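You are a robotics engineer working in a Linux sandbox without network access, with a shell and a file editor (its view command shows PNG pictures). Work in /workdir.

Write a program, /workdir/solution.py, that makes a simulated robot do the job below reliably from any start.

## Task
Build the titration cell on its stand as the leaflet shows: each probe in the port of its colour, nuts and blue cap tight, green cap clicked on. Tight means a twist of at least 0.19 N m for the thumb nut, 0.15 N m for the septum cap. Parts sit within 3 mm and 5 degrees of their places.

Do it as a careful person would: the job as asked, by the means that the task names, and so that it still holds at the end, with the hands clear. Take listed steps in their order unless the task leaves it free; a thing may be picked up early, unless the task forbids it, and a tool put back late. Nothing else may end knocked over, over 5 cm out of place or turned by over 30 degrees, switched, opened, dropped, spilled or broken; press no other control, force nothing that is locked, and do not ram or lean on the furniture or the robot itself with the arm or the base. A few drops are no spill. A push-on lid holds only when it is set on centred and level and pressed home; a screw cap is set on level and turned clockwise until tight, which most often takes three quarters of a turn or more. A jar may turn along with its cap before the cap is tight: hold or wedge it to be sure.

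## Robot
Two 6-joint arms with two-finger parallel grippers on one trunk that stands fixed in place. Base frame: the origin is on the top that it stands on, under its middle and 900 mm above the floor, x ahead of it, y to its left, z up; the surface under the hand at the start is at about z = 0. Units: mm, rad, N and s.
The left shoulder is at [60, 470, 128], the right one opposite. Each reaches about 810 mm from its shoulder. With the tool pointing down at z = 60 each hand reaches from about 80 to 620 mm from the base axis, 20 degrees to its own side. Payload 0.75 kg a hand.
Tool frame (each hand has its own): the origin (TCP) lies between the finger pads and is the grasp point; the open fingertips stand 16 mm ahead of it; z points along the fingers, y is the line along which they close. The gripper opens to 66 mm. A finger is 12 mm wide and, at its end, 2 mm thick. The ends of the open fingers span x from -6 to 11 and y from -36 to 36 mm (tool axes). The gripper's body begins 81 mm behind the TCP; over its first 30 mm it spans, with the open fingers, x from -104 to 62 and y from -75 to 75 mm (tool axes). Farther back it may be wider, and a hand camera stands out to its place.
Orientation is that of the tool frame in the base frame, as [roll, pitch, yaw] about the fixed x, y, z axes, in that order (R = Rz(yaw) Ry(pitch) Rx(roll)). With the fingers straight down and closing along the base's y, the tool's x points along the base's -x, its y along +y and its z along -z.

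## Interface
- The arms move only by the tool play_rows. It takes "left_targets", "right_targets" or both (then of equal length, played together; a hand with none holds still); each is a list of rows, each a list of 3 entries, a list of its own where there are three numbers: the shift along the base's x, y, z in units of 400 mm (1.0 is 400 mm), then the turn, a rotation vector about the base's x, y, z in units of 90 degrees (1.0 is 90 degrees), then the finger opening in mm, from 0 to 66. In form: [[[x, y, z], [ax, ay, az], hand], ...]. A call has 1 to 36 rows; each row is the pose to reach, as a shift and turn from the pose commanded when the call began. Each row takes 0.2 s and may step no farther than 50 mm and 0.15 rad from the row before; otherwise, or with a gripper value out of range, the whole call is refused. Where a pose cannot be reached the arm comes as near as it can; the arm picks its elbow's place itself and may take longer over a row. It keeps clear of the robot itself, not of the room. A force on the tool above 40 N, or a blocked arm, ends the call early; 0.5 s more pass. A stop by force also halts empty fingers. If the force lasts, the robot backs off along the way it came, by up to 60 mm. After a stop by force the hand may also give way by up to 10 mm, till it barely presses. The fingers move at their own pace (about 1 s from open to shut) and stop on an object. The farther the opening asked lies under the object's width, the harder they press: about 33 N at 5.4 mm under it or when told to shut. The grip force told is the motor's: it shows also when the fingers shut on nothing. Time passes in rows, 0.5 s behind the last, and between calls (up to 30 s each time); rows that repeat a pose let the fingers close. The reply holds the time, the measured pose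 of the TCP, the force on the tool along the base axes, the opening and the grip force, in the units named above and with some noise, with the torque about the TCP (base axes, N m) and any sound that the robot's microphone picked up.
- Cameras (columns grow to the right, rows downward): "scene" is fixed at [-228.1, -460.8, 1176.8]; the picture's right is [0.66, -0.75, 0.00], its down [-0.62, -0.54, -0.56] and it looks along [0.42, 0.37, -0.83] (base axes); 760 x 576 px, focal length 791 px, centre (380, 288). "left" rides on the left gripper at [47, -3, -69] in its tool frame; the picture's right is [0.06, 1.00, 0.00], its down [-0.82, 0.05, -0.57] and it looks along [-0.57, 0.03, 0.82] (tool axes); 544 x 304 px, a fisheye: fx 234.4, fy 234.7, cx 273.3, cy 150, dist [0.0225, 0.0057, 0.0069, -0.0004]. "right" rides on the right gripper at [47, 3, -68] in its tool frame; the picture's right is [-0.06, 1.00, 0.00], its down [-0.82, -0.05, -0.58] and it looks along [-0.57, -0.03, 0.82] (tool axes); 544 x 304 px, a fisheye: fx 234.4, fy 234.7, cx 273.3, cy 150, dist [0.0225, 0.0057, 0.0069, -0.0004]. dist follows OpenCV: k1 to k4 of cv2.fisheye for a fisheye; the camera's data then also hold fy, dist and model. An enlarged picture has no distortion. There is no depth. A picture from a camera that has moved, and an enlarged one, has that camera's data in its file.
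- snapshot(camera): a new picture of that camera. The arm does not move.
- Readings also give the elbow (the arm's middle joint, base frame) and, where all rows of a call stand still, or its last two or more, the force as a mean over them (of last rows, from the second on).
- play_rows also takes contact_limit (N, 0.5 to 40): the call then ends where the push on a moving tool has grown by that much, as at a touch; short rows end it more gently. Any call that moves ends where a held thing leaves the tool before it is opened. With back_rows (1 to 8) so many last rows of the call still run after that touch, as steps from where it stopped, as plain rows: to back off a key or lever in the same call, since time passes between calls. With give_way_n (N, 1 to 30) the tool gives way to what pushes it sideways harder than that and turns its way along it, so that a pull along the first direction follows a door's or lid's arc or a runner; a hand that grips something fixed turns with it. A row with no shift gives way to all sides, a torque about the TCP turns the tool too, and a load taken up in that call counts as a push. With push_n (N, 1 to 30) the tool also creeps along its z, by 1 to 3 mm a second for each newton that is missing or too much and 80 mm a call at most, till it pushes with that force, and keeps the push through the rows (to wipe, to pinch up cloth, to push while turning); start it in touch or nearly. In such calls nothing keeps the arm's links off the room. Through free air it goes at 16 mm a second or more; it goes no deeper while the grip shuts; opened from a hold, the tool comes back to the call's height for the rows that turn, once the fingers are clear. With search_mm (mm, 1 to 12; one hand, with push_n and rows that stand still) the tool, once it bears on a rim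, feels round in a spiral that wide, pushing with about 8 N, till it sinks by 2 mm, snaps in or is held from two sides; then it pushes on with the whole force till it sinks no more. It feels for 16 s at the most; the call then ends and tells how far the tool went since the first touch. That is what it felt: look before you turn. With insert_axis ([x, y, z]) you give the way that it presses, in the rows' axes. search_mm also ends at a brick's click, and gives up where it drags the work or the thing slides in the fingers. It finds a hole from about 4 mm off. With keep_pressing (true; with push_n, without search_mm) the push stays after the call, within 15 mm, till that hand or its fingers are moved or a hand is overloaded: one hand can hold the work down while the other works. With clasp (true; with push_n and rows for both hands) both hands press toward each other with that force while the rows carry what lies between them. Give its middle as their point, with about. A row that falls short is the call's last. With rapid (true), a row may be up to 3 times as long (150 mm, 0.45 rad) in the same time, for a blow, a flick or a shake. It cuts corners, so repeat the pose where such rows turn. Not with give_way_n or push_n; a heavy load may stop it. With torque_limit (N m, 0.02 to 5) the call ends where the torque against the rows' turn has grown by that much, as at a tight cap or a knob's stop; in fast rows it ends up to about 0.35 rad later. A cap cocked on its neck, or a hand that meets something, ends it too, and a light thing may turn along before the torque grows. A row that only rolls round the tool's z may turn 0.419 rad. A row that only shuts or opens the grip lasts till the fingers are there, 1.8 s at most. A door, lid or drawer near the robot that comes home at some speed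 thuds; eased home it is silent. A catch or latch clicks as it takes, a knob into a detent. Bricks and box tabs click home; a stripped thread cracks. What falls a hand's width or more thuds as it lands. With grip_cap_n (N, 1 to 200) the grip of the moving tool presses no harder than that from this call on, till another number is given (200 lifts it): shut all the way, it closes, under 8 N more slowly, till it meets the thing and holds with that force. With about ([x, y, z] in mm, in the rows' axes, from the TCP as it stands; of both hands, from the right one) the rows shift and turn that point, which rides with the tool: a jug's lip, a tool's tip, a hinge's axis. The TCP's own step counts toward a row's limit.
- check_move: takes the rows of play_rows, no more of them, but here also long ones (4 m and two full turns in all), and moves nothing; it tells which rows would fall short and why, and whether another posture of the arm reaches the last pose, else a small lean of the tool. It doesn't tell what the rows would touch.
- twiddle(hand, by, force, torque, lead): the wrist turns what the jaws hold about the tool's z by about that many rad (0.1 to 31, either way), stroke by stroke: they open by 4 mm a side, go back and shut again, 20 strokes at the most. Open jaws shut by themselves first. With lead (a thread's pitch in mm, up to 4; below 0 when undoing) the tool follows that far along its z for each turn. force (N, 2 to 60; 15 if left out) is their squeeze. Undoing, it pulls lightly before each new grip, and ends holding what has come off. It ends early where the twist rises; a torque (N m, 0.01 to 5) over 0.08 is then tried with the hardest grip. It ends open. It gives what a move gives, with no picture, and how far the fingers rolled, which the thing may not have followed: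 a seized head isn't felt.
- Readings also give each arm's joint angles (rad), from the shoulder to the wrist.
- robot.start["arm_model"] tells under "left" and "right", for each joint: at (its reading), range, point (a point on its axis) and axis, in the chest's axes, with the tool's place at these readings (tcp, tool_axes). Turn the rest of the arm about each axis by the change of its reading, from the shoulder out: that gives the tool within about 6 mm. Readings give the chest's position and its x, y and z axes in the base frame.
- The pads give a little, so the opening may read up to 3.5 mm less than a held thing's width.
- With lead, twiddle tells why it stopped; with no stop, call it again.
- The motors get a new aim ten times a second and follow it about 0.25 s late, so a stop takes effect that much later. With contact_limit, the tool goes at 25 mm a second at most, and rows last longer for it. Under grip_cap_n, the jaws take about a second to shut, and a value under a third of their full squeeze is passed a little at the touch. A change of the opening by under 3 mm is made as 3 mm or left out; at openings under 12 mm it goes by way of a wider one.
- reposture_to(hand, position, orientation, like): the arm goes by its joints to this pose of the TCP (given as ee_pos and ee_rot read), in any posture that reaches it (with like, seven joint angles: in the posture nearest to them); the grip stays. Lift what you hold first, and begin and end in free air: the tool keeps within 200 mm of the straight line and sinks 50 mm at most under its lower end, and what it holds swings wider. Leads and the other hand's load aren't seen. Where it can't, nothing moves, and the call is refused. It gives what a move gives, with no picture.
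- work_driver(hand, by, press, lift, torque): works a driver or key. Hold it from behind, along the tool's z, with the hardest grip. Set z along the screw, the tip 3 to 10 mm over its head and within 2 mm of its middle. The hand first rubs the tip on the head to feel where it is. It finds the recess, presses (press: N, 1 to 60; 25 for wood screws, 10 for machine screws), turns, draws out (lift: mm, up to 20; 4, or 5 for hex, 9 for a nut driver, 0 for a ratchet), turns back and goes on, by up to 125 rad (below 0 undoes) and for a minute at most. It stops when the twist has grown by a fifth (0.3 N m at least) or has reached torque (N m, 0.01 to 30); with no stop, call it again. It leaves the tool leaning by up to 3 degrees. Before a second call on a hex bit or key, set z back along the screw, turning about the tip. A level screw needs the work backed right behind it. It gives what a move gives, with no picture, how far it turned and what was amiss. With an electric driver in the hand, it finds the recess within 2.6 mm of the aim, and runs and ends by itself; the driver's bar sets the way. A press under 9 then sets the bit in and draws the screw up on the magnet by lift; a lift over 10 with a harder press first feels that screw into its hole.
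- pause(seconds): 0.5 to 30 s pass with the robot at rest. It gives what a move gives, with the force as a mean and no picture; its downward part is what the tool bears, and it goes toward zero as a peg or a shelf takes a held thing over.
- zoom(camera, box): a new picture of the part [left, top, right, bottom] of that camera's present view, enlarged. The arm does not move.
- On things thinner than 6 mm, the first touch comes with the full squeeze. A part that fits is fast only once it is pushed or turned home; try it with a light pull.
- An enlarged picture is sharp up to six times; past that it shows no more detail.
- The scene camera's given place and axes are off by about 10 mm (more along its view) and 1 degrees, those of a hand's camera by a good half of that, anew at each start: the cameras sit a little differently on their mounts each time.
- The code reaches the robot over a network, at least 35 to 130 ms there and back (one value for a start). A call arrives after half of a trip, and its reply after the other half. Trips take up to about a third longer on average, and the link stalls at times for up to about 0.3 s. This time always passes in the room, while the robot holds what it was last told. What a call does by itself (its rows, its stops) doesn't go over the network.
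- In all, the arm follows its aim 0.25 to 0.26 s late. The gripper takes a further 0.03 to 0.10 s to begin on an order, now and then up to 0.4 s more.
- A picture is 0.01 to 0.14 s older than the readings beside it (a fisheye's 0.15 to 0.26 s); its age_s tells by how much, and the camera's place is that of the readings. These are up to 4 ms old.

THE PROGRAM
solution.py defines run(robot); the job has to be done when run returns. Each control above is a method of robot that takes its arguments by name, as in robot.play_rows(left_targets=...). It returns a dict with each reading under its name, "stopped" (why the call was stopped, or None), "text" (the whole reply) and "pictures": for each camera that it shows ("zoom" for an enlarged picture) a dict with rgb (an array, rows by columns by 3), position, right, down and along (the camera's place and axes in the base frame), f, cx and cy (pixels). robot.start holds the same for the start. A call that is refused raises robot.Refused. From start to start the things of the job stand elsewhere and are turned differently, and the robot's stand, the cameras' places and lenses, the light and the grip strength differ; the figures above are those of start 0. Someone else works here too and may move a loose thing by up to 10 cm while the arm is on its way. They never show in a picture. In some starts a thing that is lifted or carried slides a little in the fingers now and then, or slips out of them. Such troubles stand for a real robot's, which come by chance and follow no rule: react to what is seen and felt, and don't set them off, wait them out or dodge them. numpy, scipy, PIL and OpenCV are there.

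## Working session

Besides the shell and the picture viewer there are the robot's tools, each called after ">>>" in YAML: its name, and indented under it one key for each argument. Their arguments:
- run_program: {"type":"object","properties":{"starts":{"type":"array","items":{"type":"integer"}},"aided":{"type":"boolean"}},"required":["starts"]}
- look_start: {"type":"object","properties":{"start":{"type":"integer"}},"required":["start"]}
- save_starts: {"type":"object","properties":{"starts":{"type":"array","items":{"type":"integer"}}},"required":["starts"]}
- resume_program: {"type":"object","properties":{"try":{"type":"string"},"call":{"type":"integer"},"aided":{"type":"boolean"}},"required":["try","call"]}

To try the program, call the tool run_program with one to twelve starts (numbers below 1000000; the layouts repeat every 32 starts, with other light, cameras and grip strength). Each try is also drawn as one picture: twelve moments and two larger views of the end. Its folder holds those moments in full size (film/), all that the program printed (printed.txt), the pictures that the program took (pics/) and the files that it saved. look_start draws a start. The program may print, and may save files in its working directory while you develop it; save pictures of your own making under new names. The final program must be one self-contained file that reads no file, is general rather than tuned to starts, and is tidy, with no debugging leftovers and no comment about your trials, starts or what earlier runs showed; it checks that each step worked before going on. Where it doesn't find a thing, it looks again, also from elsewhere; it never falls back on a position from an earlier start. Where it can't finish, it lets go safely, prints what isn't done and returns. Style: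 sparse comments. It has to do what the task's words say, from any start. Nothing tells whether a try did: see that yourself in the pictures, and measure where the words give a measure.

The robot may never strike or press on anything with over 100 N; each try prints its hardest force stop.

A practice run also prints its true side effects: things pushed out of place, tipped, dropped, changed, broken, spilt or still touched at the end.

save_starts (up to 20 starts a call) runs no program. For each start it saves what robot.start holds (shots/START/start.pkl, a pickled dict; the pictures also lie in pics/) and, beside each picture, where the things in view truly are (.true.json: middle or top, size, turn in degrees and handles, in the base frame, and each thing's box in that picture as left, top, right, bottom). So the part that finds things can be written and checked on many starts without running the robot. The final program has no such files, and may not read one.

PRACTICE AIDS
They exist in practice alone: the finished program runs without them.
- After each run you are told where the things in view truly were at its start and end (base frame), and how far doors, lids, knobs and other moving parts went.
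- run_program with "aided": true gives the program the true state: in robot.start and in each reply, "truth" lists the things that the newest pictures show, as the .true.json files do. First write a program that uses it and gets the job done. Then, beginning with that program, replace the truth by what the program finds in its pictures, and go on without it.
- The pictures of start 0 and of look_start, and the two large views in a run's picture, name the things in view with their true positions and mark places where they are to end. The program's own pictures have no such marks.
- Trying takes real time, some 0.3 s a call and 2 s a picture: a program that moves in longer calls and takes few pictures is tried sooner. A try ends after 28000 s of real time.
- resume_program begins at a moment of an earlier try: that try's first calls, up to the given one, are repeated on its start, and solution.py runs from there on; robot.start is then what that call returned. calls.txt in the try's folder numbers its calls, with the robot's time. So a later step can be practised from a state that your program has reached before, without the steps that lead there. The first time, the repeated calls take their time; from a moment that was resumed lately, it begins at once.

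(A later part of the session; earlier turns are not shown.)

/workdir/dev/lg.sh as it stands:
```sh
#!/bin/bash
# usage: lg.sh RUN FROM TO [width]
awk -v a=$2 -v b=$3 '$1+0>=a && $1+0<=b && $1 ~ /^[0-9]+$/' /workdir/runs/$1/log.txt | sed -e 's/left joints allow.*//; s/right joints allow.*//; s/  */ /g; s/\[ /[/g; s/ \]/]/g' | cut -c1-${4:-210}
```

View /workdir/runs/016_start10/film.png

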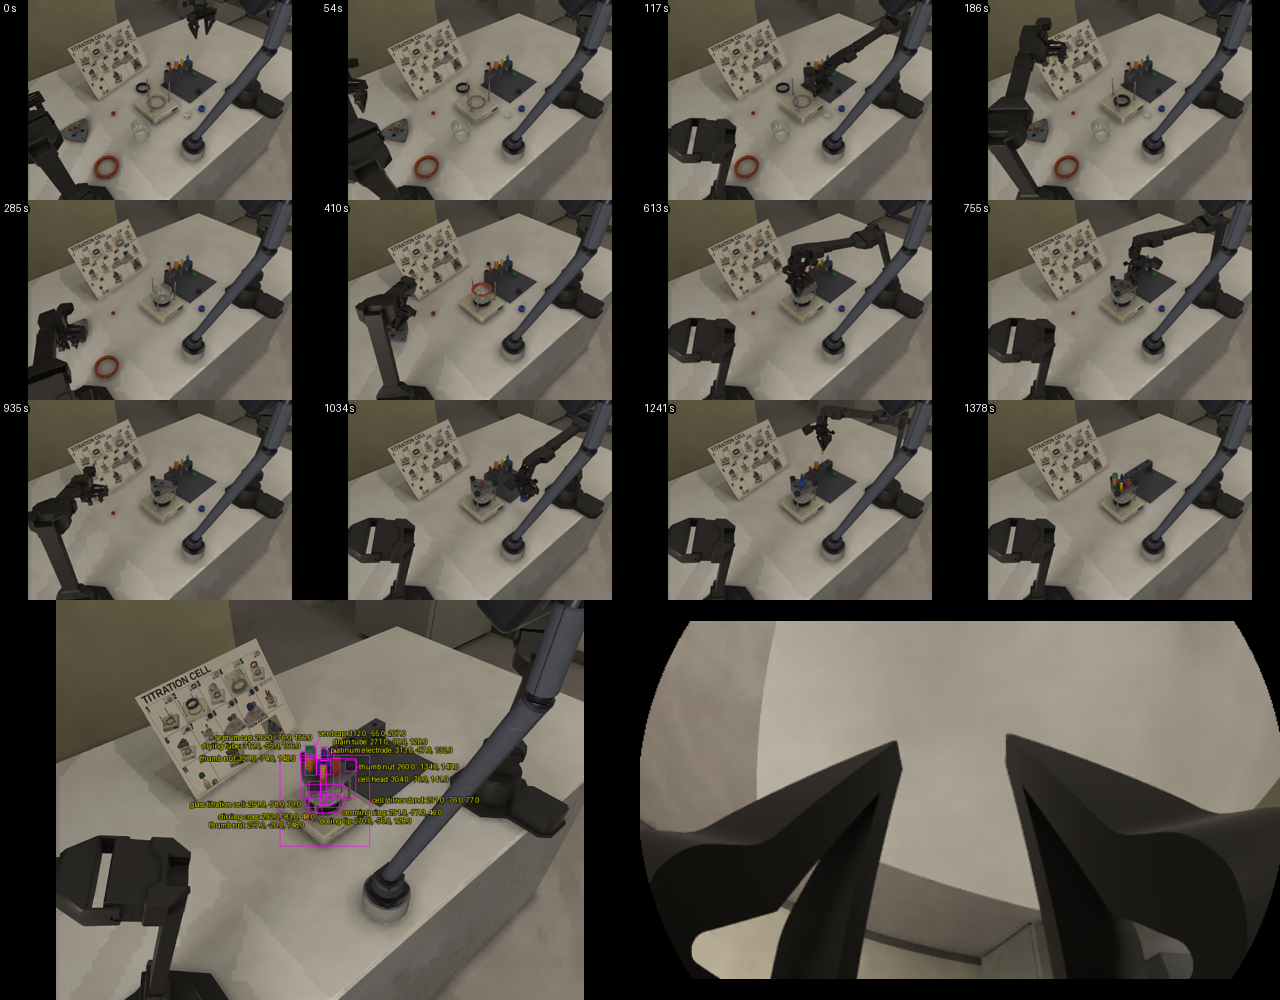

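```bash
cd /workdir; ls runs/016_start10; for s in 10 12 16 8; do echo "== $s"; grep -E "STEP|DRAG|trouble|SKIP|FIND|entered|seated|ended|turned|heard|TURN|PICK" runs/016_start$s/log.txt | sed -e 's/left joints allow.*//; s/right joints allow.*//; s/  */ /g; s/\[ /[/g; s/ \]/]/g' | cut -c1-200 > tmp/l$s.txt; wc -l tmp/l$s.txt; done; cat tmp/l10.txt
```

```text
calls.pkl
calls.txt
ck_052.pkl
ck_075.pkl
ck_126.pkl
ck_151.pkl
ck_175.pkl
ck_269.pkl
ck_330.pkl
ck_384.pkl
ck_548.pkl
ck_575.pkl
ck_722.pkl
ck_749.pkl
ck_774.pkl
ck_801.pkl
ck_826.pkl
film
film.png
log.txt
ov
pics
printed.txt
solution.py
== 10
130 tmp/l10.txt
== 12
114 tmp/l12.txt
== 16
108 tmp/l16.txt
== 8
136 tmp/l8.txt
 38 DRAG [57.16 -33. 0.] [-15. -30. 0.] [] [304.87 -51.1 0.64] -90.47
 52 STEP centring ring real 131 cpu 17
 52 PICK centring ring right tilt 11 [471.89 -89.76 7.74] cpu 17
 69 entered -0.36
 70 seated -0.87
 75 ended [(True, False), (True, False)] [0.1 1.37 106.65 1.15 -0.18 -1.44]
 75 STEP glass real 171 cpu 18
 75 FIND glass
100 PICK glass right tilt 11 [205.97 120.19 40.67] cpu 21
117 entered 9.10
121 seated -1.07
126 ended [(True, False), (False, True)] [0.6 0.37 76.98 0.45 -0.28 -1.4]
126 STEP cross real 276 cpu 22
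126 PICK cross right tilt 0 [154.24 -127.67 5.49] cpu 22
146 seated -0.30
151 ended [(True, False), (True, False)] [0.14 1.15 87.82 6.28 -1.11 -2.02]
151 STEP seal ring real 312 cpu 23
151 PICK seal ring left tilt 11 [175.19 322.22 5.9] cpu 24
169 entered -1.92
170 seated -1.81
175 ended [(True, False), (True, False)] [-0.16 -0.1 117.5 -0.38 -0.75 -1.61]
175 STEP head real 358 cpu 25
175 PICK head left tilt 23 [418.28 332.38 15.86] cpu 25
182 FIND head
183 trouble the head was not where it had been
183 trouble the head was not where it had been
183 PICK head left tilt 32 [364.77 348.98 16.03] cpu 26
200 entered 26.95
203 entered 22.85
205 seated 5.81
205 trouble the head does not go home
218 seated 0.48
220 trouble the head does not go home
220 PICK head left tilt 23 [364.72 349.23 16.63] cpu 28
231 trouble the head has slipped out of the fingers
231 FIND head
232 PICK head left tilt 40 [359.19 344.17 16.03] cpu 29
251 entered 27.65
253 entered 25.70
261 entered 27.45
262 entered 27.42
263 entered -0.95
264 seated -0.96
269 ended [(True, False), (True, False)] [-0.13 0.02 0.28 -1.01 -0.31 -1.47]
269 STEP nut real 561 cpu 31
269 PICK nut right tilt 0 [235.06 -300.03 11.71] cpu 31
289 entered 2.46
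290 seated 2.21
292 TURN nut 5.40 4.80
292 PICK nut right tilt 0 [354.3 -75.35 155.23] cpu 32
327 turned 5.40 False
330 STEP nut real 748 cpu 32
330 PICK nut right tilt 0 [490.02 -291.88 8.36] cpu 33
348 entered 1.25
350 seated -0.57
352 TURN nut 5.40 4.80
381 turned 5.40 False
384 STEP nut real 949 cpu 34
384 PICK nut right tilt 0 [542.65 -355.85 8.33] cpu 34
399 entered 1.77
402 seated -0.56
404 TURN nut 7.50 4.80
448 turned 6.36 True
451 TURN nut 2
451 PICK nut right tilt 0 [354.69 -77.33 148.07] cpu 36
493 turned 0.43 True
496 TURN nut 2
496 PICK nut right tilt 0 [254.68 -22.42 147.89] cpu 37
525 turned 0.44 True
528 TURN nut 2
528 PICK nut right tilt 0 [256.76 -136.62 146.98] cpu 38
545 turned 0.06 True
548 STEP septum real 1498 cpu 38
548 PICK septum left tilt 23 [412.26 141.25 6.6] cpu 38
567 entered 3.02
569 entered 0.39
570 seated 0.45
575 ended [(True, False), (True, False)] [-0.03 0.34 58.6 -0.22 -0.27 -0.85]
575 STEP blue cap real 1568 cpu 40
575 PICK blue cap right tilt 11 [136.2 -213.83 10.17] cpu 40
596 entered 5.66
598 seated 4.87
598 trouble the blue cap does not go home
610 seated -0.41
612 trouble the blue cap does not go home
612 PICK blue cap right tilt 0 [135.92 -214.76 9.68] cpu 41
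629 entered 5.34
631 seated 4.05
631 trouble the blue cap does not go home
642 seated 1.16
644 trouble the blue cap does not go home
644 PICK blue cap right tilt 0 [136.45 -215.74 10.98] cpu 43
660 entered 5.91
662 seated 4.33
662 trouble the blue cap does not go home
674 seated 0.80
676 trouble the blue cap does not go home
676 PICK blue cap right tilt 23 [136.17 -215.77 11.81] cpu 44
692 entered 6.99
694 seated 3.00
696 TURN blue cap 2.50 0
696 PICK blue cap right tilt 0 [288.67 -78.48 162.33] cpu 44
719 turned 2.04 True
722 STEP electrode real 1924 cpu 46
722 PICK electrode right tilt 0 [412.54 -387.37 65.96] cpu 46
741 entered 58.79
744 seated 0.36
749 ended [(False, True), (True, False)] [0.26 0.17 103.79 0.12 -0.02 0.12]
749 STEP dosing tip real 1987 cpu 47
749 PICK dosing tip right tilt 0 [408.49 -337.1 62.95] cpu 47
767 entered 58.85
769 seated 0.26
774 ended [(False, True), (True, False)] [0.19 -0. 74.72 0.15 -0.14 0.03]
774 STEP drying tube real 2034 cpu 49
774 PICK drying tube right tilt 0 [404.55 -287.07 100.77] cpu 49
793 entered 7.52
796 seated 0.26
801 ended [(True, False), (True, False)] [0.05 -0.16 59.72 -0.39 0.08 -0.03]
801 STEP drain tube real 2085 cpu 50
801 PICK drain tube right tilt 0 [400.56 -236.84 63.] cpu 50
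818 entered 59.51
821 seated 0.68
826 ended [(False, True), (True, False)] [0.24 0.02 29.09 0.15 -0.14 0.02]
826 STEP green cap real 2125 cpu 51
826 PICK green cap right tilt 11 [354.75 -396.08 13.52] cpu 51
841 entered 6.11
842 . play r 9 t1360 p [305.3 -51.7 219.2] F [2.1 -0.1 16.9] Mz -0.05 q-0.10 w 23.90 33.10 heard: snap
843 entered -0.37
844 seated -0.83
849 ended [(True, False), (True, False)] [0. -0.23 73.65 0.03 -0.22 0.28]
```

```bash
cd /workdir; grep -vE "TURN|STEP" tmp/l12.txt | cut -c1-150; echo; echo ==16;  grep -vE "TURN|STEP" tmp/l16.txt | cut -c1-150
```

```text
 40 PICK centring ring left tilt 11 [361.13 293.69 7.77] cpu 15
 60 entered 2.23
 61 seated 1.42
 66 ended [(True, False), (False, False)] [0.57 0.32 63.92 -0.13 -0.59 -0.29]
 66 PICK glass left tilt 23 [83.9 127.86 40.65] cpu 17
 86 entered 10.21
 89 seated -0.79
 94 ended [(False, True), (False, False)] [0. 0. 102.32 0. 0. 0.]
 94 PICK cross left tilt 0 [445.79 185.47 5.67] cpu 18
116 seated 0.67
121 ended [(True, False), (False, False)] [0.06 0.12 89.4 -1.5 -0.48 -0.62]
121 PICK seal ring left tilt 0 [233.07 478.03 6.01] cpu 20
138 entered 4.09
139 entered 3.72
148 entered 2.70
149 seated 2.79
154 ended [(True, False), (False, False)] [1.29 -1.75 -26.02 0.35 0.19 1.43]
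154 PICK head left tilt 0 [561.95 396.89 15.9] cpu 22
173 entered 28.16
174 entered 28.25
183 entered 28.24
185 entered 25.19
186 entered -0.08
187 seated -0.18
192 ended [(True, False), (False, False)] [-0.12 0.15 0.1 0.11 0.27 -0.46]
192 PICK nut right tilt 23 [260.36 -91.54 12.39] cpu 24
213 entered 2.68
216 seated -0.41
218 PICK nut left tilt 0 [340.35 56.82 154.48] cpu 25
257 turned 5.40 False
260 PICK nut right tilt 23 [377.76 -143.46 12.36] cpu 26
283 entered 1.27
285 seated -0.88
287 PICK nut left tilt 0 [233.74 95.12 154.37] cpu 27
326 turned 5.40 False
329 PICK nut right tilt 0 [201.85 -277.89 8.36] cpu 27
352 entered 0.37
354 seated -1.03
402 turned 6.67 True
405 PICK nut left tilt 0 [340.25 55.03 148.44] cpu 29
450 turned 1.36 True
453 PICK nut left tilt 0 [232.59 95.53 147.42] cpu 31
496 turned 0.67 True
499 PICK nut left tilt 0 [254.07 -16.63 147.2] cpu 31
517 turned 0.06 True
520 PICK septum right tilt 11 [190.54 -191.43 6.87] cpu 32
541 entered 1.02
543 seated -0.35
548 ended [(True, False), (True, False)] [0.33 0.29 89.41 0.1 0.12 -0.73]
548 PICK blue cap right tilt 11 [380.51 -407.11 10.64] cpu 34
565 entered 10.17
568 entered 5.47
569 seated 6.58
569 trouble the blue cap does not go home
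580 seated 0.14
582 trouble the blue cap does not go home
582 PICK blue cap right tilt 23 [380.69 -405.27 10.67] cpu 35
602 entered 6.27
605 seated 1.48
607 PICK blue cap left tilt 0 [275.91 45.2 162.04] cpu 35
636 turned 2.03 True
639 PICK dosing tip right tilt 32 [423.61 -214.32 62.93] cpu 39
659 entered 61.38
661 seated 0.45
666 ended [(True, False), (True, False)] [0.09 -0.12 12.27 -0.42 0.17 -0.04]
666 PICK electrode right tilt 23 [424.06 -264.16 66.67] cpu 41
684 entered 58.48
687 seated 0.96
692 ended [(True, False), (True, False)] [0.24 0.09 68.93 0.02 0.06 0.02]
692 PICK drying tube right tilt 23 [422.94 -164.27 100.98] cpu 43
710 entered 4.91
712 seated 1.10
717 ended [(True, False), (True, False)] [0.04 0.23 15.12 -0.27 0.19 -0.15]
717 PICK drain tube right tilt 23 [422.61 -113.91 62.52] cpu 44
732 entered 59.09
735 seated 0.11
740 ended [(True, False), (True, False)] [0.02 -0.09 13.85 -0.03 0.14 -0.04]
740 PICK green cap left tilt 23 [478.45 11.43 9.11] cpu 46
761 entered 3.21
762 . play l 9 t1377 p [292.6 71.8 221.4] F [0.8 -4.3 22.5] Mz -0.04 q-0.11 w 24.20 23.70 heard: snap
765 trouble the green cap has slipped out of the fingers
765 FIND green cap
804 trouble the green cap cannot be found
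804 FIND green cap
843 trouble the green cap cannot be found
843 FIND green cap
881 trouble the green cap cannot be found
881 FIND green cap
919 trouble the green cap cannot be found
919 FIND green cap
958 trouble the green cap cannot be found
958 SKIPPED green cap the green cap cannot be found

==16
 40 PICK centring ring left tilt 11 [435.82 244.35 7.89] cpu 19
 58 entered 0.16
 59 seated -0.53
 64 ended [(True, False), (True, False)] [0.29 -0.09 -57.18 -0.18 0.88 -2.]
 64 PICK glass left tilt 11 [64.56 238.19 40.65] cpu 21
 83 entered 8.69
 86 seated 0.25
 91 ended [(True, False), (False, False)] [-0.52 -0.23 26.33 -0.3 0.56 -1.35]
 91 trouble no arm can bring the cross to its place
 91 trouble no arm can bring the cross to its place
 91 trouble no arm can bring the cross to its place
 91 trouble no arm can bring the cross to its place
 91 trouble no arm can bring the cross to its place
 91 trouble no arm can bring the cross to its place
 91 SKIPPED cross no arm can bring the cross to its place
 91 PICK seal ring left tilt 0 [229.19 458.94 5.79] cpu 51
109 entered -0.10
110 seated -0.40
115 ended [(True, False), (True, False)] [0.15 -0.01 -118.37 -1.26 0.41 -2.06]
115 PICK head left tilt 0 [444.9 546.53 16.1] cpu 52
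131 entered 20.49
134 seated 3.38
139 ended [(True, False), (True, False)] [0.05 0. 0. -0.33 -0.29 -2.07]
139 PICK nut left tilt 0 [231.44 4.58 9.48] cpu 54
154 entered 1.60
155 seated 1.41
186 turned 5.40 False
189 PICK nut left tilt 11 [487.57 85.65 8.3] cpu 55
205 entered 2.03
207 seated -0.57
209 PICK nut left tilt 0 [201.68 116.59 153.76] cpu 56
244 turned 5.40 False
247 PICK nut left tilt 32 [504.01 -49.24 8.35] cpu 57
264 entered 4.82
266 entered 3.32
267 seated 3.22
269 PICK nut left tilt 0 [313.75 138.25 154.44] cpu 58
317 turned 6.44 True
320 PICK nut left tilt 0 [201.72 116.82 146.28] cpu 59
354 turned 0.30 True
357 PICK nut left tilt 0 [239.96 224.69 146.65] cpu 60
395 turned 0.43 True
398 PICK nut left tilt 0 [313.94 137.72 146.33] cpu 61
416 turned 0.04 True
419 PICK septum left tilt 0 [484.74 136.93 6.77] cpu 62
437 entered -1.19
438 seated -1.71
443 ended [(True, False), (False, False)] [-0.14 -0.24 -30.19 -0.33 0.3 -0.49]
443 PICK blue cap left tilt 11 [208.15 -107.92 11.46] cpu 63
459 entered 4.96
461 seated 4.07
461 trouble the blue cap does not go home
473 seated -0.37
475 trouble the blue cap does not go home
475 PICK blue cap left tilt 23 [208.59 -108.2 12.2] cpu 65
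492 entered 5.53
494 seated 4.43
494 trouble the blue cap does not go home
507 seated -0.71
509 trouble the blue cap does not go home
509 PICK blue cap left tilt 11 [207.32 -106.95 11.49] cpu 66
525 entered 5.97
527 seated 4.58
527 trouble the blue cap does not go home
541 seated 0.15
543 trouble the blue cap does not go home
543 PICK blue cap left tilt 32 [207.32 -105.12 12.74] cpu 68
560 entered 6.01
563 seated 2.33
565 PICK blue cap left tilt 0 [252.14 160.29 161.06] cpu 69
587 turned 2.03 True
590 PICK electrode right tilt 51 [373.91 -162.7 65.9] cpu 73
600 trouble the arm fell short
600 trouble the arm fell short
600 PICK electrode right tilt 57 [373.88 -162.61 65.87] cpu 74
612 trouble there is no room to set the electrode down
619 entered 60.15
622 seated 0.60
624 trouble there is no room to set the electrode down
624 PICK electrode right tilt 51 [373.83 -162.63 65.79] cpu 75
625 trouble the arm fell short
625 trouble the arm fell short
625 PICK electrode right tilt 57 [373.83 -162.63 65.79] cpu 75
645 entered 62.51
648 entered 40.79
650 seated 28.74
650 trouble the electrode does not go home
660 entered 60.28
661 trouble stopped in row 7 (right hand): the force on the tool changed by as much as was asked; the commanded pose now lies on the row's line, as fa
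661 SKIPPED electrode stopped in row 7 (right hand): the force on the tool changed by as much as was asked; the commanded pose now lies on the row's l
```

```bash
cd /workdir; grep -vE "TURN|STEP" tmp/l8.txt | cut -c1-170
```

```text
 39 DRAG [57.16 -33. 0.] [60. 0. 0.] ['cross'] [183.58 131.36 0.43] 87.42
 39 PICK cross left tilt 0 [358.76 180.75 5.63] cpu 15
 59 seated -2.89
 75 DRAG [57.16 -33. 0.] [30. 0. 0.] [] [211.47 137.85 0.92] 72.19
 88 PICK centring ring left tilt 11 [469.98 237.67 7.87] cpu 21
105 entered 0.08
106 seated -0.54
111 ended [(True, False), (True, False)] [0.02 -0.03 -57.18 0.06 0.54 -1.63]
111 PICK glass left tilt 0 [277.78 349.95 40.64] cpu 22
128 entered 9.73
130 seated 2.36
135 ended [(True, False), (True, False)] [-0.61 -0.41 -101.58 -0.2 0.52 -1.33]
135 PICK cross left tilt 0 [414.69 128.66 4.83] cpu 24
156 seated 0.50
161 ended [(False, True), (False, True)] [0. 0. -89.74 0. 0. 0.]
161 PICK seal ring left tilt 0 [221.83 502.26 5.99] cpu 25
178 entered -0.09
180 seated -1.98
185 ended [(True, False), (True, False)] [0.05 -0.08 -178.27 1.25 1.53 -1.59]
185 PICK head left tilt 0 [447.89 431.58 15.74] cpu 27
202 entered 21.90
204 seated 12.13
204 trouble the head does not go home
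217 seated -0.04
219 trouble the head does not go home
219 PICK head left tilt 0 [447.75 432.18 16.08] cpu 29
237 entered 20.10
238 trouble stopped in row 6 (left hand): the force on the tool changed by as much as was asked; the commanded pose now lies on the row's line, as far along as the tool g
250 seated -0.12
252 trouble stopped in row 6 (left hand): the force on the tool changed by as much as was asked; the commanded pose now lies on the row's line, as far along as the tool g
252 PICK head left tilt 11 [447.5 431.51 15.96] cpu 30
270 entered 21.14
272 seated 1.75
277 ended [(True, False), (True, False)] [0.08 -0.13 0.07 -0.1 0.35 -1.58]
277 PICK nut left tilt 0 [287.39 -11.37 12.07] cpu 32
293 entered 1.72
294 seated 1.33
325 turned 5.40 False
328 PICK nut left tilt 11 [186.93 -73.67 7.99] cpu 33
346 entered 1.42
347 seated 1.05
349 PICK nut left tilt 0 [227.63 73.06 155.26] cpu 34
384 turned 5.40 False
387 PICK nut right tilt 45 [254.55 -266.11 8.11] cpu 35
394 trouble the arm fell short
394 trouble the arm fell short
394 PICK nut right tilt 45 [254.12 -266.08 8.11] cpu 35
398 trouble the arm fell short
398 trouble the arm fell short
398 PICK nut right tilt 45 [253.95 -266.11 8.12] cpu 36
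402 trouble the arm fell short
402 trouble the arm fell short
402 PICK nut right tilt 45 [253.87 -266.12 8.14] cpu 36
406 trouble the arm fell short
406 trouble the arm fell short
406 PICK nut right tilt 45 [253.82 -266.12 8.16] cpu 36
410 trouble the arm fell short
410 trouble the arm fell short
410 PICK nut right tilt 45 [253.76 -266.12 8.16] cpu 36
414 trouble the arm fell short
414 trouble the arm fell short
414 SKIPPED nut the arm fell short
414 PICK septum left tilt 0 [284.19 254.71 6.4] cpu 37
432 entered 0.57
433 seated 0.42
438 ended [(True, False), (True, False)] [-0.03 -0.19 -164.31 -0.16 -0. -0.51]
438 PICK blue cap left tilt 11 [502.47 57.78 10.66] cpu 38
453 entered 5.51
454 seated 5.40
454 trouble the blue cap does not go home
465 seated -0.21
467 trouble the blue cap does not go home
467 PICK blue cap left tilt 23 [503.59 56.7 10.75] cpu 39
484 entered 5.48
485 seated 4.87
485 trouble the blue cap does not go home
498 seated 0.41
500 trouble the blue cap does not go home
500 PICK blue cap left tilt 11 [503.08 57.15 11.14] cpu 40
517 entered 5.81
518 seated 5.50
518 trouble the blue cap does not go home
529 seated -0.26
531 trouble the blue cap does not go home
531 PICK blue cap left tilt 32 [503.02 57.03 11.09] cpu 42
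547 entered 5.76
549 seated 4.71
549 trouble the blue cap does not go home
563 seated -0.27
565 trouble the blue cap does not go home
565 PICK blue cap left tilt 23 [502.46 57.52 10.9] cpu 44
581 entered 5.65
583 seated 3.99
585 PICK blue cap left tilt 0 [218.9 138.67 162.34] cpu 45
608 turned 2.03 True
611 PICK electrode right tilt 45 [422.85 -172.55 66.96] cpu 50
632 entered 58.12
635 seated 0.77
640 ended [(True, False), (False, False)] [0.36 -0.1 -98.61 -0.19 0.15 -0.75]
640 PICK drain tube left tilt 23 [422.49 -22.2 62.98] cpu 53
661 entered 59.34
664 seated -0.17
669 ended [(True, False), (True, False)] [0.11 0.14 160.47 -0.06 -0.29 -0.05]
669 PICK dosing tip right tilt 32 [422.41 -122.32 63.14] cpu 54
690 entered 59.61
693 seated 0.09
698 ended [(True, False), (True, False)] [0.14 -0.34 -117.09 -0.31 -0.15 0.54]
698 PICK drying tube left tilt 32 [422.46 -72.02 101.] cpu 55
718 entered 6.23
721 seated -0.29
726 ended [(True, False), (True, False)] [0.03 -0.11 -163.05 0.04 0.26 0.07]
726 PICK green cap right tilt 32 [542.77 -73.71 9.7] cpu 57
746 entered 1.75
747 . play r 9 t1293 p [189.7 118.6 215.5] F [-2.2 6.2 29.8] Mz -0.04 q-0.48 w 24.20 33.10 heard: snap
751 trouble the arm fell short
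753 . play r 22 t1306 p [240.2 96.1 203.4] F [-2.6 3. -3.3] Mz -0.11 q-0.74 w 24.40 32.30 stopped in row 9 (right hand): the arm was blocked (hand on something outside); 
753 trouble stopped in row 9 (right hand): the arm was blocked (hand on something outside); the commanded pose is now the measured one
753 SKIPPED green cap stopped in row 9 (right hand): the arm was blocked (hand on something outside); the commanded pose is now the measured one
```

```bash
cd /workdir; dev/lg.sh 016_start12 757 768 250; echo; dev/lg.sh 016_start8 742 753 300; echo; grep -n "joints allow" runs/016_start8/log.txt | sed -e 's/  */ /g' | cut -c1-520 | head -8
```

```text
757 . play l 5 t1372 p [295.8 65. 241.7] F [3.7 -7. 2.8] Mz 0.02 q-0.11 w 24.00 24.10 
758 # s f3929 head52/0 drai65/0 nut81/1 nut76/0 stan50/1!(6)
758 green cap true [299. 68. 224.] tilt1 z[214.0, 234.0] est-true [-5.5 1.5 0.1] inhand [-0. 0.2 -0.1 -0.9 0.8 -1.7] | stand e [-4.2 0. 0.6]
759 # l f404 rack100/2 head75/0 elec100/0!(14) drai90/0 dosi58/0 dryi82/0 blue98/0 gree97/0 nut76/0 nut100/0 stan47/0!(7)
759 green cap true [299. 68. 224.] tilt1 z[214.0, 234.0] est-true [-4.9 1.3 -0.2] inhand [0. 0.4 -0.1 -1. 0.9 -1.5] | stand e [-4.2 0. 0.6]
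760 . play l 3 t1373 p [294.8 65.3 235.8] F [2.8 -6.2 2.5] Mz 0.00 q-0.10 w 24.00 24.10 
761 . play l 5 t1375 p [296.2 65.2 227.1] F [-0.3 -0.5 2.3] Mz -0.01 q-0.11 w 24.00 24.20 
761 entered 3.21
762 . play l 9 t1377 p [292.6 71.8 221.4] F [0.8 -4.3 22.5] Mz -0.04 q-0.11 w 24.20 23.70 heard: snap
763 . play l 9 t1380 p [288.2 77.6 217.4] F [-0.2 -2.9 22.6] Mz -0.02 q-0.12 w 24.20 23.70 
764 . play l 9 t1382 p [284.8 82.8 212.8] F [3.3 -6.2 21.3] Mz -0.02 q-0.12 w 24.00 24.10 
765 . play l 9 t1385 p [279.2 93.8 188.3] F [0.2 -0.2 1.4] Mz 0.00 q-0.12 w 0.00 18.20 stopped in row 9 (left hand): the held thing left the tool; the commanded pose is now the measured one stopped in row 9 (left hand): the held thing left the tool; 
765 trouble the green cap has slipped out of the fingers
765 FIND green cap
766 # s f2546 rack95/4 head68/0!(5) stan60/1!(14)
767 . play l 8 t1387 p [278.4 94.8 261.6] F [-3.4 5.4 -3.9] Mz -0.04 q-0.12 w 0.00 18.10 
768 . play l 7 t1389 p [199.3 36.8 342.6] F [0.9 -0.5 -4.3] Mz -0.03 q0.01 w 0.00 17.40 

742 # r f295 head90/1 elec88/3 drai100/0 dosi70/0 dryi66/1 blue95/0 gree80/0 nut80/2 stan83/0!(4)
742 green cap true [190. 130. 223.] tilt1 z[213.0, 233.0] est-true [2.5 -1.4 -0.2] inhand [-1.4 0.9 -0.4 -0.6 -1.5 0.3] | stand e [2.2 -1. 1.2]
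743 . play r 3 t1286 p [190. 127.2 228.6] F [4.8 13.8 3.5] Mz 0.03 q-0.46 w 23.90 33.30 
744 . play r 3 t1287 p [189.6 126.1 228.7] F [-0.1 2. -1.6] Mz -0.05 q-0.46 w 23.90 32.70 
745 . play r 3 t1288 p [190.1 127. 230.3] F [-1. -5.1 -3.1] Mz -0.01 q-0.47 w 23.90 33.40 
746 . play r 5 t1290 p [190. 127.2 219.3] F [4.4 13.4 4.4] Mz 0.01 q-0.49 w 23.90 32.70 
746 entered 1.75
747 . play r 9 t1293 p [189.7 118.6 215.5] F [-2.2 6.2 29.8] Mz -0.04 q-0.48 w 24.20 33.10 heard: snap
748 . play r 10 t1295 p [185.5 111.6 214.1] F [-1. 6.9 28.2] Mz -0.01 q-0.48 w 24.20 32.90 
749 . play r 10 t1298 p [183.9 105.4 212.6] F [0.3 9.1 27.1] Mz -0.01 q-0.48 w 23.90 33.30 
750 . play r 10 t1300 p [183.2 99.5 210.7] F [0.7 4.8 24.4] Mz 0.00 q-0.48 w 23.70 32.60 
751 . play r 9 t1302 p [183.1 99.2 211.6] F [-0.8 2.4 7.] Mz -0.04 q-0.48 w 23.70 33.00 right hand out of reach, approached as far as the arm can: row 4 (row 4: the arm would meet the robot's body; short by 9.0 mm and 0.017 rad)
751 trouble the arm fell short
751 PLACE green cap [542.76 -73.71 0.2]
752 . play r 6 t1304 p [181.9 97. 243.5] F [-1.5 -6.2 -3.1] Mz -0.03 q-0.48 w 23.70 32.80 
753 . play r 22 t1306 p [240.2 96.1 203.4] F [-2.6 3. -3.3] Mz -0.11 q-0.74 w 24.40 32.30 stopped in row 9 (right hand): the arm was blocked (hand on something outside); the commanded pose is now the measured one heard: pop, thud | stops so far: 1 | stopped in row 9 (right hand): the arm was blocked
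753 trouble stopped in row 9 (right hand): the arm was blocked (hand on something outside); the commanded pose is now the measured one
753 SKIPPED green cap stopped in row 9 (right hand): the arm was blocked (hand on something outside); the commanded pose is now the measured one
```

```bash
cd /workdir; dev/lg.sh 016_start10 175 269 200
```

```text
175 # s f2898 rack79/0 drai100/0 seal100/3 dryi100/0 stan60/1
175 seal ring true [290. -75. 119.] tilt0 z[113.0, 125.0] est-true [-2. -1.9 -0.1] | stand e [-2.1 -2.3 1.]
175 ended [(True, False), (True, False)] [-0.16 -0.1 117.5 -0.38 -0.75 -1.61]
175 STEP head real 358 cpu 25
175 PICK head left tilt 23 [418.28 332.38 15.86] cpu 25
176 . play l 20 t320 p [441.1 239. 123.9] F [7.8 -6. 0.4] Mz 0.09 q1.95 w 43.40 0.10 
177 . play l 11 t323 p [430.7 336.3 105.8] F [6.8 -4.3 0.1] Mz 0.04 q2.39 w 43.40 0.10 
178 # l f280 fing100/0 head89/9
178 head true [416. 334. 16.] tilt0 z[0.0, 32.0] est-true [2.5 -2.3 -0.1] | stand e [-1.9 -2.7 1.]
179 . play l 6 t325 p [429.5 333.3 61.8] F [0.4 -0.6 1.7] Mz 0.04 q2.44 w 43.40 0.10 
180 # l f219 fing94/0 head6/0!(90)
180 head true [362. 351. 16.] tilt0 z[0.0, 32.0] est-true [56.5 -19.3 -0.1] | stand e [-1.9 -2.7 1.]
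181 # l f219 fing93/0 head10/0!(89)
181 head true [362. 351. 16.] tilt0 z[0.0, 32.0] est-true [56.5 -19.3 -0.1] | stand e [-1.9 -2.7 1.]
182 # l f219 fing93/0 head10/1!(89)
182 head true [362. 351. 16.] tilt0 z[0.0, 32.0] est-true [56.5 -19.3 -0.1] | stand e [-1.9 -2.7 1.]
182 FIND head
183 # s f1989 sept98/0
183 found head [364.77 348.98 16.03] true [362. 351. 16.] tilt0 z[0.0, 32.0] est-true [2.8 -2. 0.]
183 trouble the head was not where it had been
183 trouble the head was not where it had been
183 PICK head left tilt 32 [364.77 348.98 16.03] cpu 26
184 . play l 6 t327 p [428.7 332. 107.5] F [0.2 -0.3 -3.6] Mz -0.06 q2.41 w 43.40 0.10 
185 . play l 7 t329 p [378.3 350.6 107.4] F [6.5 -3.2 -1.] Mz -0.03 q2.52 w 43.40 0.10 
186 # l f262 fing91/0 head85/0
186 head true [362. 351. 16.] tilt0 z[0.0, 32.0] est-true [2.8 -2.1 0.] | stand e [-2. -2.7 1.]
187 . play l 6 t331 p [377.4 349.6 62.4] F [1.1 -0.7 2.3] Mz 0.05 q2.57 w 43.40 0.10 
188 # l f219 fing96/0 head85/0
188 head true [362. 351. 16.] tilt0 z[0.0, 32.0] est-true [2.8 -2.1 0.] | stand e [-2. -2.7 1.]
189 . play l 5 t333 p [378.1 349.6 37.7] F [0.7 -2.3 0.9] Mz 0.11 q2.60 w 43.40 0.00 
190 . play l 1 t334 p [378.2 349.7 37.5] F [0.3 -1.1 4.4] Mz -0.03 q2.60 w 21.10 32.70 
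191 . play l 8 t336 p [377.5 349.8 106.2] F [1. -0.5 -5.8] Mz -0.09 q2.53 w 21.10 33.00 
192 # s f639 rack95/0 head97/1 elec80/0 drai100/0 dosi100/0 seal99/0 dryi78/0 blue100/0 gree100/0 nut100/0 nut96/0 nut95/0 sept100/0 stan52/0
192 head true [361. 351. 85.] tilt0 z[68.0, 101.0] est-true [3.1 -1.8 -0.6] inhand [-0.1 -0.3 0.4 -0.1 -0. 0.6] | stand e [-2. -2.7 1.]
192 PLACE head [288.87 -77.71 126.46]
193 . play l 23 t342 p [381.2 107.2 187.] F [-3.9 5.4 -3.9] Mz 0.04 q1.05 w 21.10 33.10 
194 . play l 23 t347 p [291.2 -72.7 206.8] F [5.1 -11.4 0.] Mz -0.01 q-0.13 w 21.10 33.20 
195 # l f219 head91/3 elec90/4 dosi91/7 dryi60/9!(11) blue100/1
195 head true [303. -76. 193.] tilt1 z[175.0, 211.0] est-true [-1.6 -2.1 1.8] inhand [-0.2 0.5 -0. 0.4 0.1 0.7] | stand e [-2. -2.9 1.]
196 . play l 4 t348 p [292. -72.8 188.8] F [4.7 -11.1 0.1] Mz -0.02 q-0.12 w 21.10 33.20 
197 # s f1927 rack96/1 head55/1 elec89/0 dosi100/1 seal100/0 dryi81/0 blue100/1 gree100/0 nut80/0 nut100/0 stan51/0
197 head true [304. -76. 175.] tilt0 z[159.0, 192.0] est-true [-3.2 -1.9 1.3] inhand [-0.3 0.6 -0. 0.4 0.1 0.6] | stand e [-2. -2.9 1.]
198 # l f219 head95/0 elec84/1 dosi100/4 dryi75/26 blue98/0 stan76/5!(5)
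198 head true [304. -76. 175.] tilt0 z[159.0, 192.0] est-true [-2.2 -2.6 1.2] inhand [-0.2 0.6 -0.1 0.4 0.1 0.7] | stand e [-2. -2.9 1.]
199 . play l 3 t350 p [291.6 -71.9 186.1] F [5. -10.3 -0.4] Mz -0.02 q-0.12 w 21.10 32.80 
200 . play l 5 t351 p [291.3 -71.8 182.1] F [-1. 1.9 8.6] Mz 0.03 q-0.12 w 21.10 32.80 
200 entered 26.95
201 . play l 4 t353 p [290.4 -70.2 179.4] F [3. -8.5 1.3] Mz 0.01 q-0.12 w 21.10 32.40 
202 . play l 4 t354 p [290.3 -70. 178.6] F [4.1 -9.2 -1.2] Mz -0.01 q-0.12 w 21.10 33.10 
203 . play l 4 t356 p [290.3 -70. 178.1] F [5.8 -13.8 2.6] Mz 0.01 q-0.12 w 21.10 33.00 
203 entered 22.85
204 . play l 7 t358 p [290.3 -70. 161.5] F [1.7 -2.4 1.1] Mz -0.02 q-0.13 w 21.10 33.00 
205 . play l 4 t359 p [290.3 -70. 161.] F [4.9 -11.6 2.] Mz -0.01 q-0.13 w 21.10 33.40 
205 seated 5.81
205 trouble the head does not go home
205 PLACE head [377.08 349.28 0.04]
206 . play l 6 t361 p [291.1 -70. 204.5] F [0.5 -2. -5.5] Mz 0.01 q-0.12 w 21.10 32.90 
207 . play l 28 t367 p [361.2 190.1 209.5] F [-0.3 -0.1 0.4] Mz -0.05 q1.33 w 21.10 32.80 
208 . play l 19 t371 p [378. 349.7 111.2] F [0.4 -0.9 0.3] Mz -0.03 q2.52 w 21.10 32.30 
209 # l f219 head90/0
209 head true [362. 351. 90.] tilt1 z[72.0, 108.0] est-true [0.8 -3.7 1.] inhand [-0.1 0.4 -0.1 0.5 0.1 0.7] | stand e [-2. -2.9 1.]
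210 . play l 7 t373 p [378.5 350.1 65.9] F [0.2 -0.1 0.7] Mz 0.10 q2.57 w 21.10 33.30 
211 # l f219 head96/0
211 head true [362. 351. 44.] tilt1 z[27.0, 62.0] est-true [1.1 -3.5 1.7] inhand [-0.1 0.3 -0.1 0.5 0.1 0.7] | stand e [-2. -2.9 1.]
212 . play l 5 t375 p [378.6 351.9 46.1] F [0.8 -1.2 -0.1] Mz 0.06 q2.59 w 21.10 33.10 
213 # s f1636 head73/0 sept99/0
213 head true [362. 353. 25.] tilt1 z[8.0, 41.0] est-true [1.8 -2.3 0.2] inhand [0. 0.3 -0.1 0.5 0.1 0.6] | stand e [-1.9 -2.9 1.]
214 # l f219 head90/0
214 head true [362. 353. 25.] tilt1 z[8.0, 41.0] est-true [1.2 -3.7 0.5] inhand [-0.1 0.2 -0.1 0.5 0.1 0.7] | stand e [-1.9 -2.9 1.]
215 . play l 3 t376 p [379.1 351.5 41.8] F [0.1 -0.4 0.5] Mz 0.10 q2.59 w 21.10 32.50 
216 . play l 3 t378 p [379.3 350. 40.7] F [-0.4 -0.8 -0.2] Mz 0.10 q2.60 w 21.10 33.20 
217 . play l 4 t379 p [379.7 350.8 37.7] F [-0.5 0.7 3.7] Mz 0.08 q2.59 w 21.10 33.00 
218 . play l 4 t380 p [379.5 350.7 37.4] F [1.2 1.2 2.7] Mz -0.08 q2.59 w 21.10 32.90 
218 seated 0.48
219 . play l 2 t381 p [379.5 350.6 37.5] F [1.1 -0.4 -3.2] Mz 0.05 q2.59 w 21.10 33.30 
220 . play l 1 t382 p [379.7 350.6 37.6] F [0.4 -1. -1.1] Mz 0.06 q2.59 w 29.00 0.10 
220 trouble the head does not go home
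220 PICK head left tilt 23 [364.72 349.23 16.63] cpu 28
221 . play l 8 t385 p [381.2 349.9 112.7] F [1. 0. -3.1] Mz -0.04 q2.52 w 29.00 0.10 
222 . play l 6 t387 p [378.5 354. 108.3] F [6.3 -4.2 -0.2] Mz 0.03 q2.47 w 43.00 0.00 
223 # l f280 fing97/0 head86/2
223 head true [363. 351. 16.] tilt0 z[0.0, 32.0] est-true [1. -2.7 0.9] | stand e [-1.9 -3. 1.]
224 . play l 6 t389 p [377.2 351.4 62.] F [0.2 -0.4 2.1] Mz 0.08 q2.52 w 43.00 0.10 
225 # l f219 fing100/0 head81/0
225 head true [363. 351. 16.] tilt0 z[0.0, 32.0] est-true [1. -2.9 0.9] | stand e [-1.9 -3. 1.]
226 . play l 5 t390 p [378.8 352. 38.2] F [0.2 -0.2 1.8] Mz 0.02 q2.54 w 43.00 0.00 
227 . play l 3 t392 p [376.6 351.9 35.6] F [-2.1 2.2 0.4] Mz -0.10 q2.54 w 43.00 0.00 
228 . play l 3 t393 p [378.3 350.3 38.1] F [0.5 0. -3.8] Mz -0.06 q2.54 w 43.00 0.10 
229 . play l 3 t394 p [377.2 351.3 36.9] F [3.5 -2.9 0.1] Mz 0.01 q2.54 w 43.00 0.10 
230 . play l 1 t395 p [377.2 351.6 36.9] F [3.3 -1.2 0.5] Mz -0.01 q2.54 w 21.10 33.20 
231 . play l 8 t397 p [377. 351.4 106.9] F [0.4 -1.1 -0.3] Mz 0.02 q2.48 w 0.00 26.10 stopped in row 7 (left hand): the held thing left the tool; the commanded pose is now the measured one stopped in 
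231 trouble the head has slipped out of the fingers
231 FIND head
232 # s f1831 sept99/0
232 found head [359.19 344.17 16.03] true [357. 346. 16.] tilt0 z[0.0, 32.0] est-true [2.2 -1.8 0.]
232 PICK head left tilt 40 [359.19 344.17 16.03] cpu 29
233 . play l 3 t399 p [377.1 351.5 107.] F [0.5 -1.1 -3.8] Mz -0.02 q2.48 w 0.00 26.00 
234 . play l 8 t401 p [374.2 345. 106.6] F [-3.9 3. -0.4] Mz -0.04 q2.56 w 42.50 0.00 
235 # l f243 fing88/0 head86/1
235 head true [357. 346. 16.] tilt0 z[0.0, 32.0] est-true [2. -1.9 0.1] | stand true [-2. -3. 1.]
236 . play l 6 t403 p [372.8 345. 62.9] F [0.4 -0.8 3.] Mz 0.02 q2.62 w 42.50 0.00 
237 # l f219 fing91/0 head85/0
237 head true [357. 346. 16.] tilt0 z[0.0, 32.0] est-true [2. -1.9 0.1] | stand true [-2. -3. 1.]
238 . play l 5 t405 p [373.1 345. 38.4] F [1.6 0. 2.3] Mz 0.03 q2.64 w 42.50 0.10 
239 . play l 3 t406 p [372.8 345. 37.4] F [3.2 -2.8 -2.2] Mz 0.01 q2.64 w 42.50 0.10 
240 . play l 3 t407 p [372.9 344.3 37.5] F [-1.6 1.6 -1.1] Mz 0.03 q2.64 w 42.50 0.10 
241 . play l 1 t408 p [373.9 343.5 38.2] F [-2.1 1.6 -0.1] Mz -0.06 q2.64 w 21.10 32.70 
242 . play l 8 t410 p [374.1 342.5 106.7] F [0.2 0.1 -5.2] Mz -0.03 q2.57 w 21.10 33.30 
243 # s f639 rack95/0 head100/1 elec78/0 drai100/0 dosi100/0 seal99/0 dryi78/0 blue100/0 gree100/0 nut100/0 nut96/0 nut95/0 sept100/0 stan54/0
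243 head true [357. 345. 84.] tilt0 z[68.0, 101.0] est-true [2.8 -1.6 0.4] inhand [0.3 -0.9 0.9 0.9 0.5 0.3] | stand true [-2. -3. 1.]
243 PLACE head [288.86 -78. 126.47]
244 . play l 24 t416 p [371.8 121.5 196.6] F [-4.3 5.4 -4.4] Mz 0.04 q1.11 w 21.10 33.40 
245 . play l 24 t421 p [289.4 -71.5 205.6] F [4.5 -10.2 -0.7] Mz -0.01 q-0.18 w 21.10 32.90 
246 # l f219 head90/3 blue98/2
246 head true [302. -76. 192.] tilt1 z[174.0, 210.0] est-true [-1.9 -2.4 1.1] inhand [0.2 0.2 0.4 1.2 0.5 0.3] | stand e [-2.1 -3.1 1.]
247 . play l 4 t423 p [291. -70.9 189.7] F [3.6 -9.6 -1.3] Mz 0.02 q-0.17 w 21.10 33.00 
248 # s f1927 rack96/1 head55/0 elec91/0 drai100/0 dosi100/1 seal100/0 dryi81/0 blue100/1 gree100/0 nut79/0 nut90/0 stan50/0
248 head true [304. -75. 176.] tilt0 z[160.0, 192.0] est-true [-3. -2.3 0.7] inhand [0.1 0.2 0.4 1.2 0.5 0.3] | stand e [-2.1 -3. 1.]
249 # l f219 head91/0 elec99/0 blue94/0
249 head true [304. -75. 176.] tilt0 z[160.0, 192.0] est-true [-2.3 -2.7 0.8] inhand [0.2 0.3 0.3 1.2 0.5 0.3] | stand e [-2. -3.1 1.]
250 . play l 3 t424 p [290.5 -71.2 185.] F [3.2 -7.5 -2.2] Mz -0.02 q-0.18 w 21.10 33.10 
251 . play l 5 t426 p [290.1 -71.9 182.6] F [-1.1 0.8 9.1] Mz -0.16 q-0.19 w 21.10 32.90 
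251 entered 27.65
252 . play l 4 t427 p [289.3 -69.5 180.9] F [-0.3 -0.6 -1.] Mz 0.04 q-0.18 w 21.10 33.00 
253 . play l 4 t429 p [289.2 -69. 180.8] F [2.4 -5.9 -0.8] Mz -0.02 q-0.18 w 21.10 33.10 
253 entered 25.70
254 . play l 4 t430 p [289.2 -69.5 190.4] F [0.7 -2.5 -5.7] Mz -0.01 q-0.18 w 21.10 32.90 
255 . play l 3 t431 p [291.8 -70.8 195.] F [-2.7 6.1 -4.] Mz -0.04 q-0.18 w 21.10 33.70 
256 # s f1897 rack98/0 head61/0 elec92/0 drai100/0 dosi100/0 seal99/0 dryi83/0 blue100/2 gree100/0 nut80/0 nut91/0 stan56/1
256 head true [305. -75. 182.] tilt1 z[164.0, 199.0] est-true [-3.2 -2. -0.] inhand [-0.2 -0.3 1. 1.4 0.4 -0.] | stand e [-2.1 -3.2 1.]
257 # l f219 head90/1 blue94/0
257 head true [305. -75. 182.] tilt1 z[164.0, 199.0] est-true [-2.1 -2.8 -0.1] inhand [0.3 -0.6 0.6 1.7 0.6 0.3] | stand e [-2.1 -3.2 1.]
258 . play l 3 t433 p [291.5 -70.3 186.1] F [-0.8 3.7 -2.6] Mz 0.01 q-0.18 w 21.10 33.30 
259 . play l 3 t434 p [291.6 -71. 186.9] F [-2.7 3.8 -4.] Mz -0.01 q-0.18 w 21.10 33.00 
260 . play l 3 t435 p [291.1 -71.5 187.1] F [-1.6 2.9 -2.3] Mz 0.02 q-0.18 w 21.10 32.90 
261 . play l 5 t436 p [291.4 -72.6 182.6] F [1.1 -0.9 7.5] Mz -0.07 q-0.19 w 21.10 33.30 
261 entered 27.45
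262 . play l 4 t438 p [291.2 -72.1 182.6] F [0.6 -2.2 3.2] Mz 0.01 q-0.19 w 21.10 33.40 
262 entered 27.42
263 . play l 2 t447 p [289.9 -69.6 154.5] F [0.2 -1.9 0.5] Mz -0.04 q-0.19 w 21.10 32.80 stopped in row 2 (left hand): it sank and bears again, or is held from two sides; the commanded pose is now the
263 entered -0.95
264 . play l 4 t449 p [289.9 -69.6 154.5] F [2.1 -3.4 7.8] Mz -0.02 q-0.18 w 21.10 32.80 
264 seated -0.96
265 . play l 2 t450 p [289.9 -69.6 154.5] F [0.2 0.1 0.4] Mz 0.00 q-0.18 w 21.10 32.70 
266 . play l 1 t451 p [289.9 -70.3 154.8] F [0.9 -1.7 0.5] Mz 0.02 q-0.18 w 29.00 0.00 
267 . play l 6 t452 p [290.2 -70.2 201.9] F [0.1 -1.4 -3.] Mz -0.02 q-0.16 w 29.00 0.00 
268 # l f219 fing97/0 rack92/2 head83/3 elec88/4 drai84/10 dosi95/1 dryi57/2 blue97/0 gree91/0 nut81/0 nut93/2 stan60/1!(11)
268 head true [303. -74. 141.] tilt0 z[125.0, 157.0] est-true [-2.2 -2.7 0.4] | stand e [-2.2 -3. 1.]
269 # s f2244 rack92/1 head83/2 elec100/0 dosi100/1 dryi88/0 gree100/0 nut100/0 nut100/0 stan53/2
269 head true [303. -74. 141.] tilt0 z[125.0, 157.0] est-true [-2.4 -2.5 0.] | stand e [-2.2 -3.1 1.]
269 ended [(True, False), (True, False)] [-0.13 0.02 0.28 -1.01 -0.31 -1.47]
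269 STEP nut real 561 cpu 31
269 PICK nut right tilt 0 [235.06 -300.03 11.71] cpu 31
```

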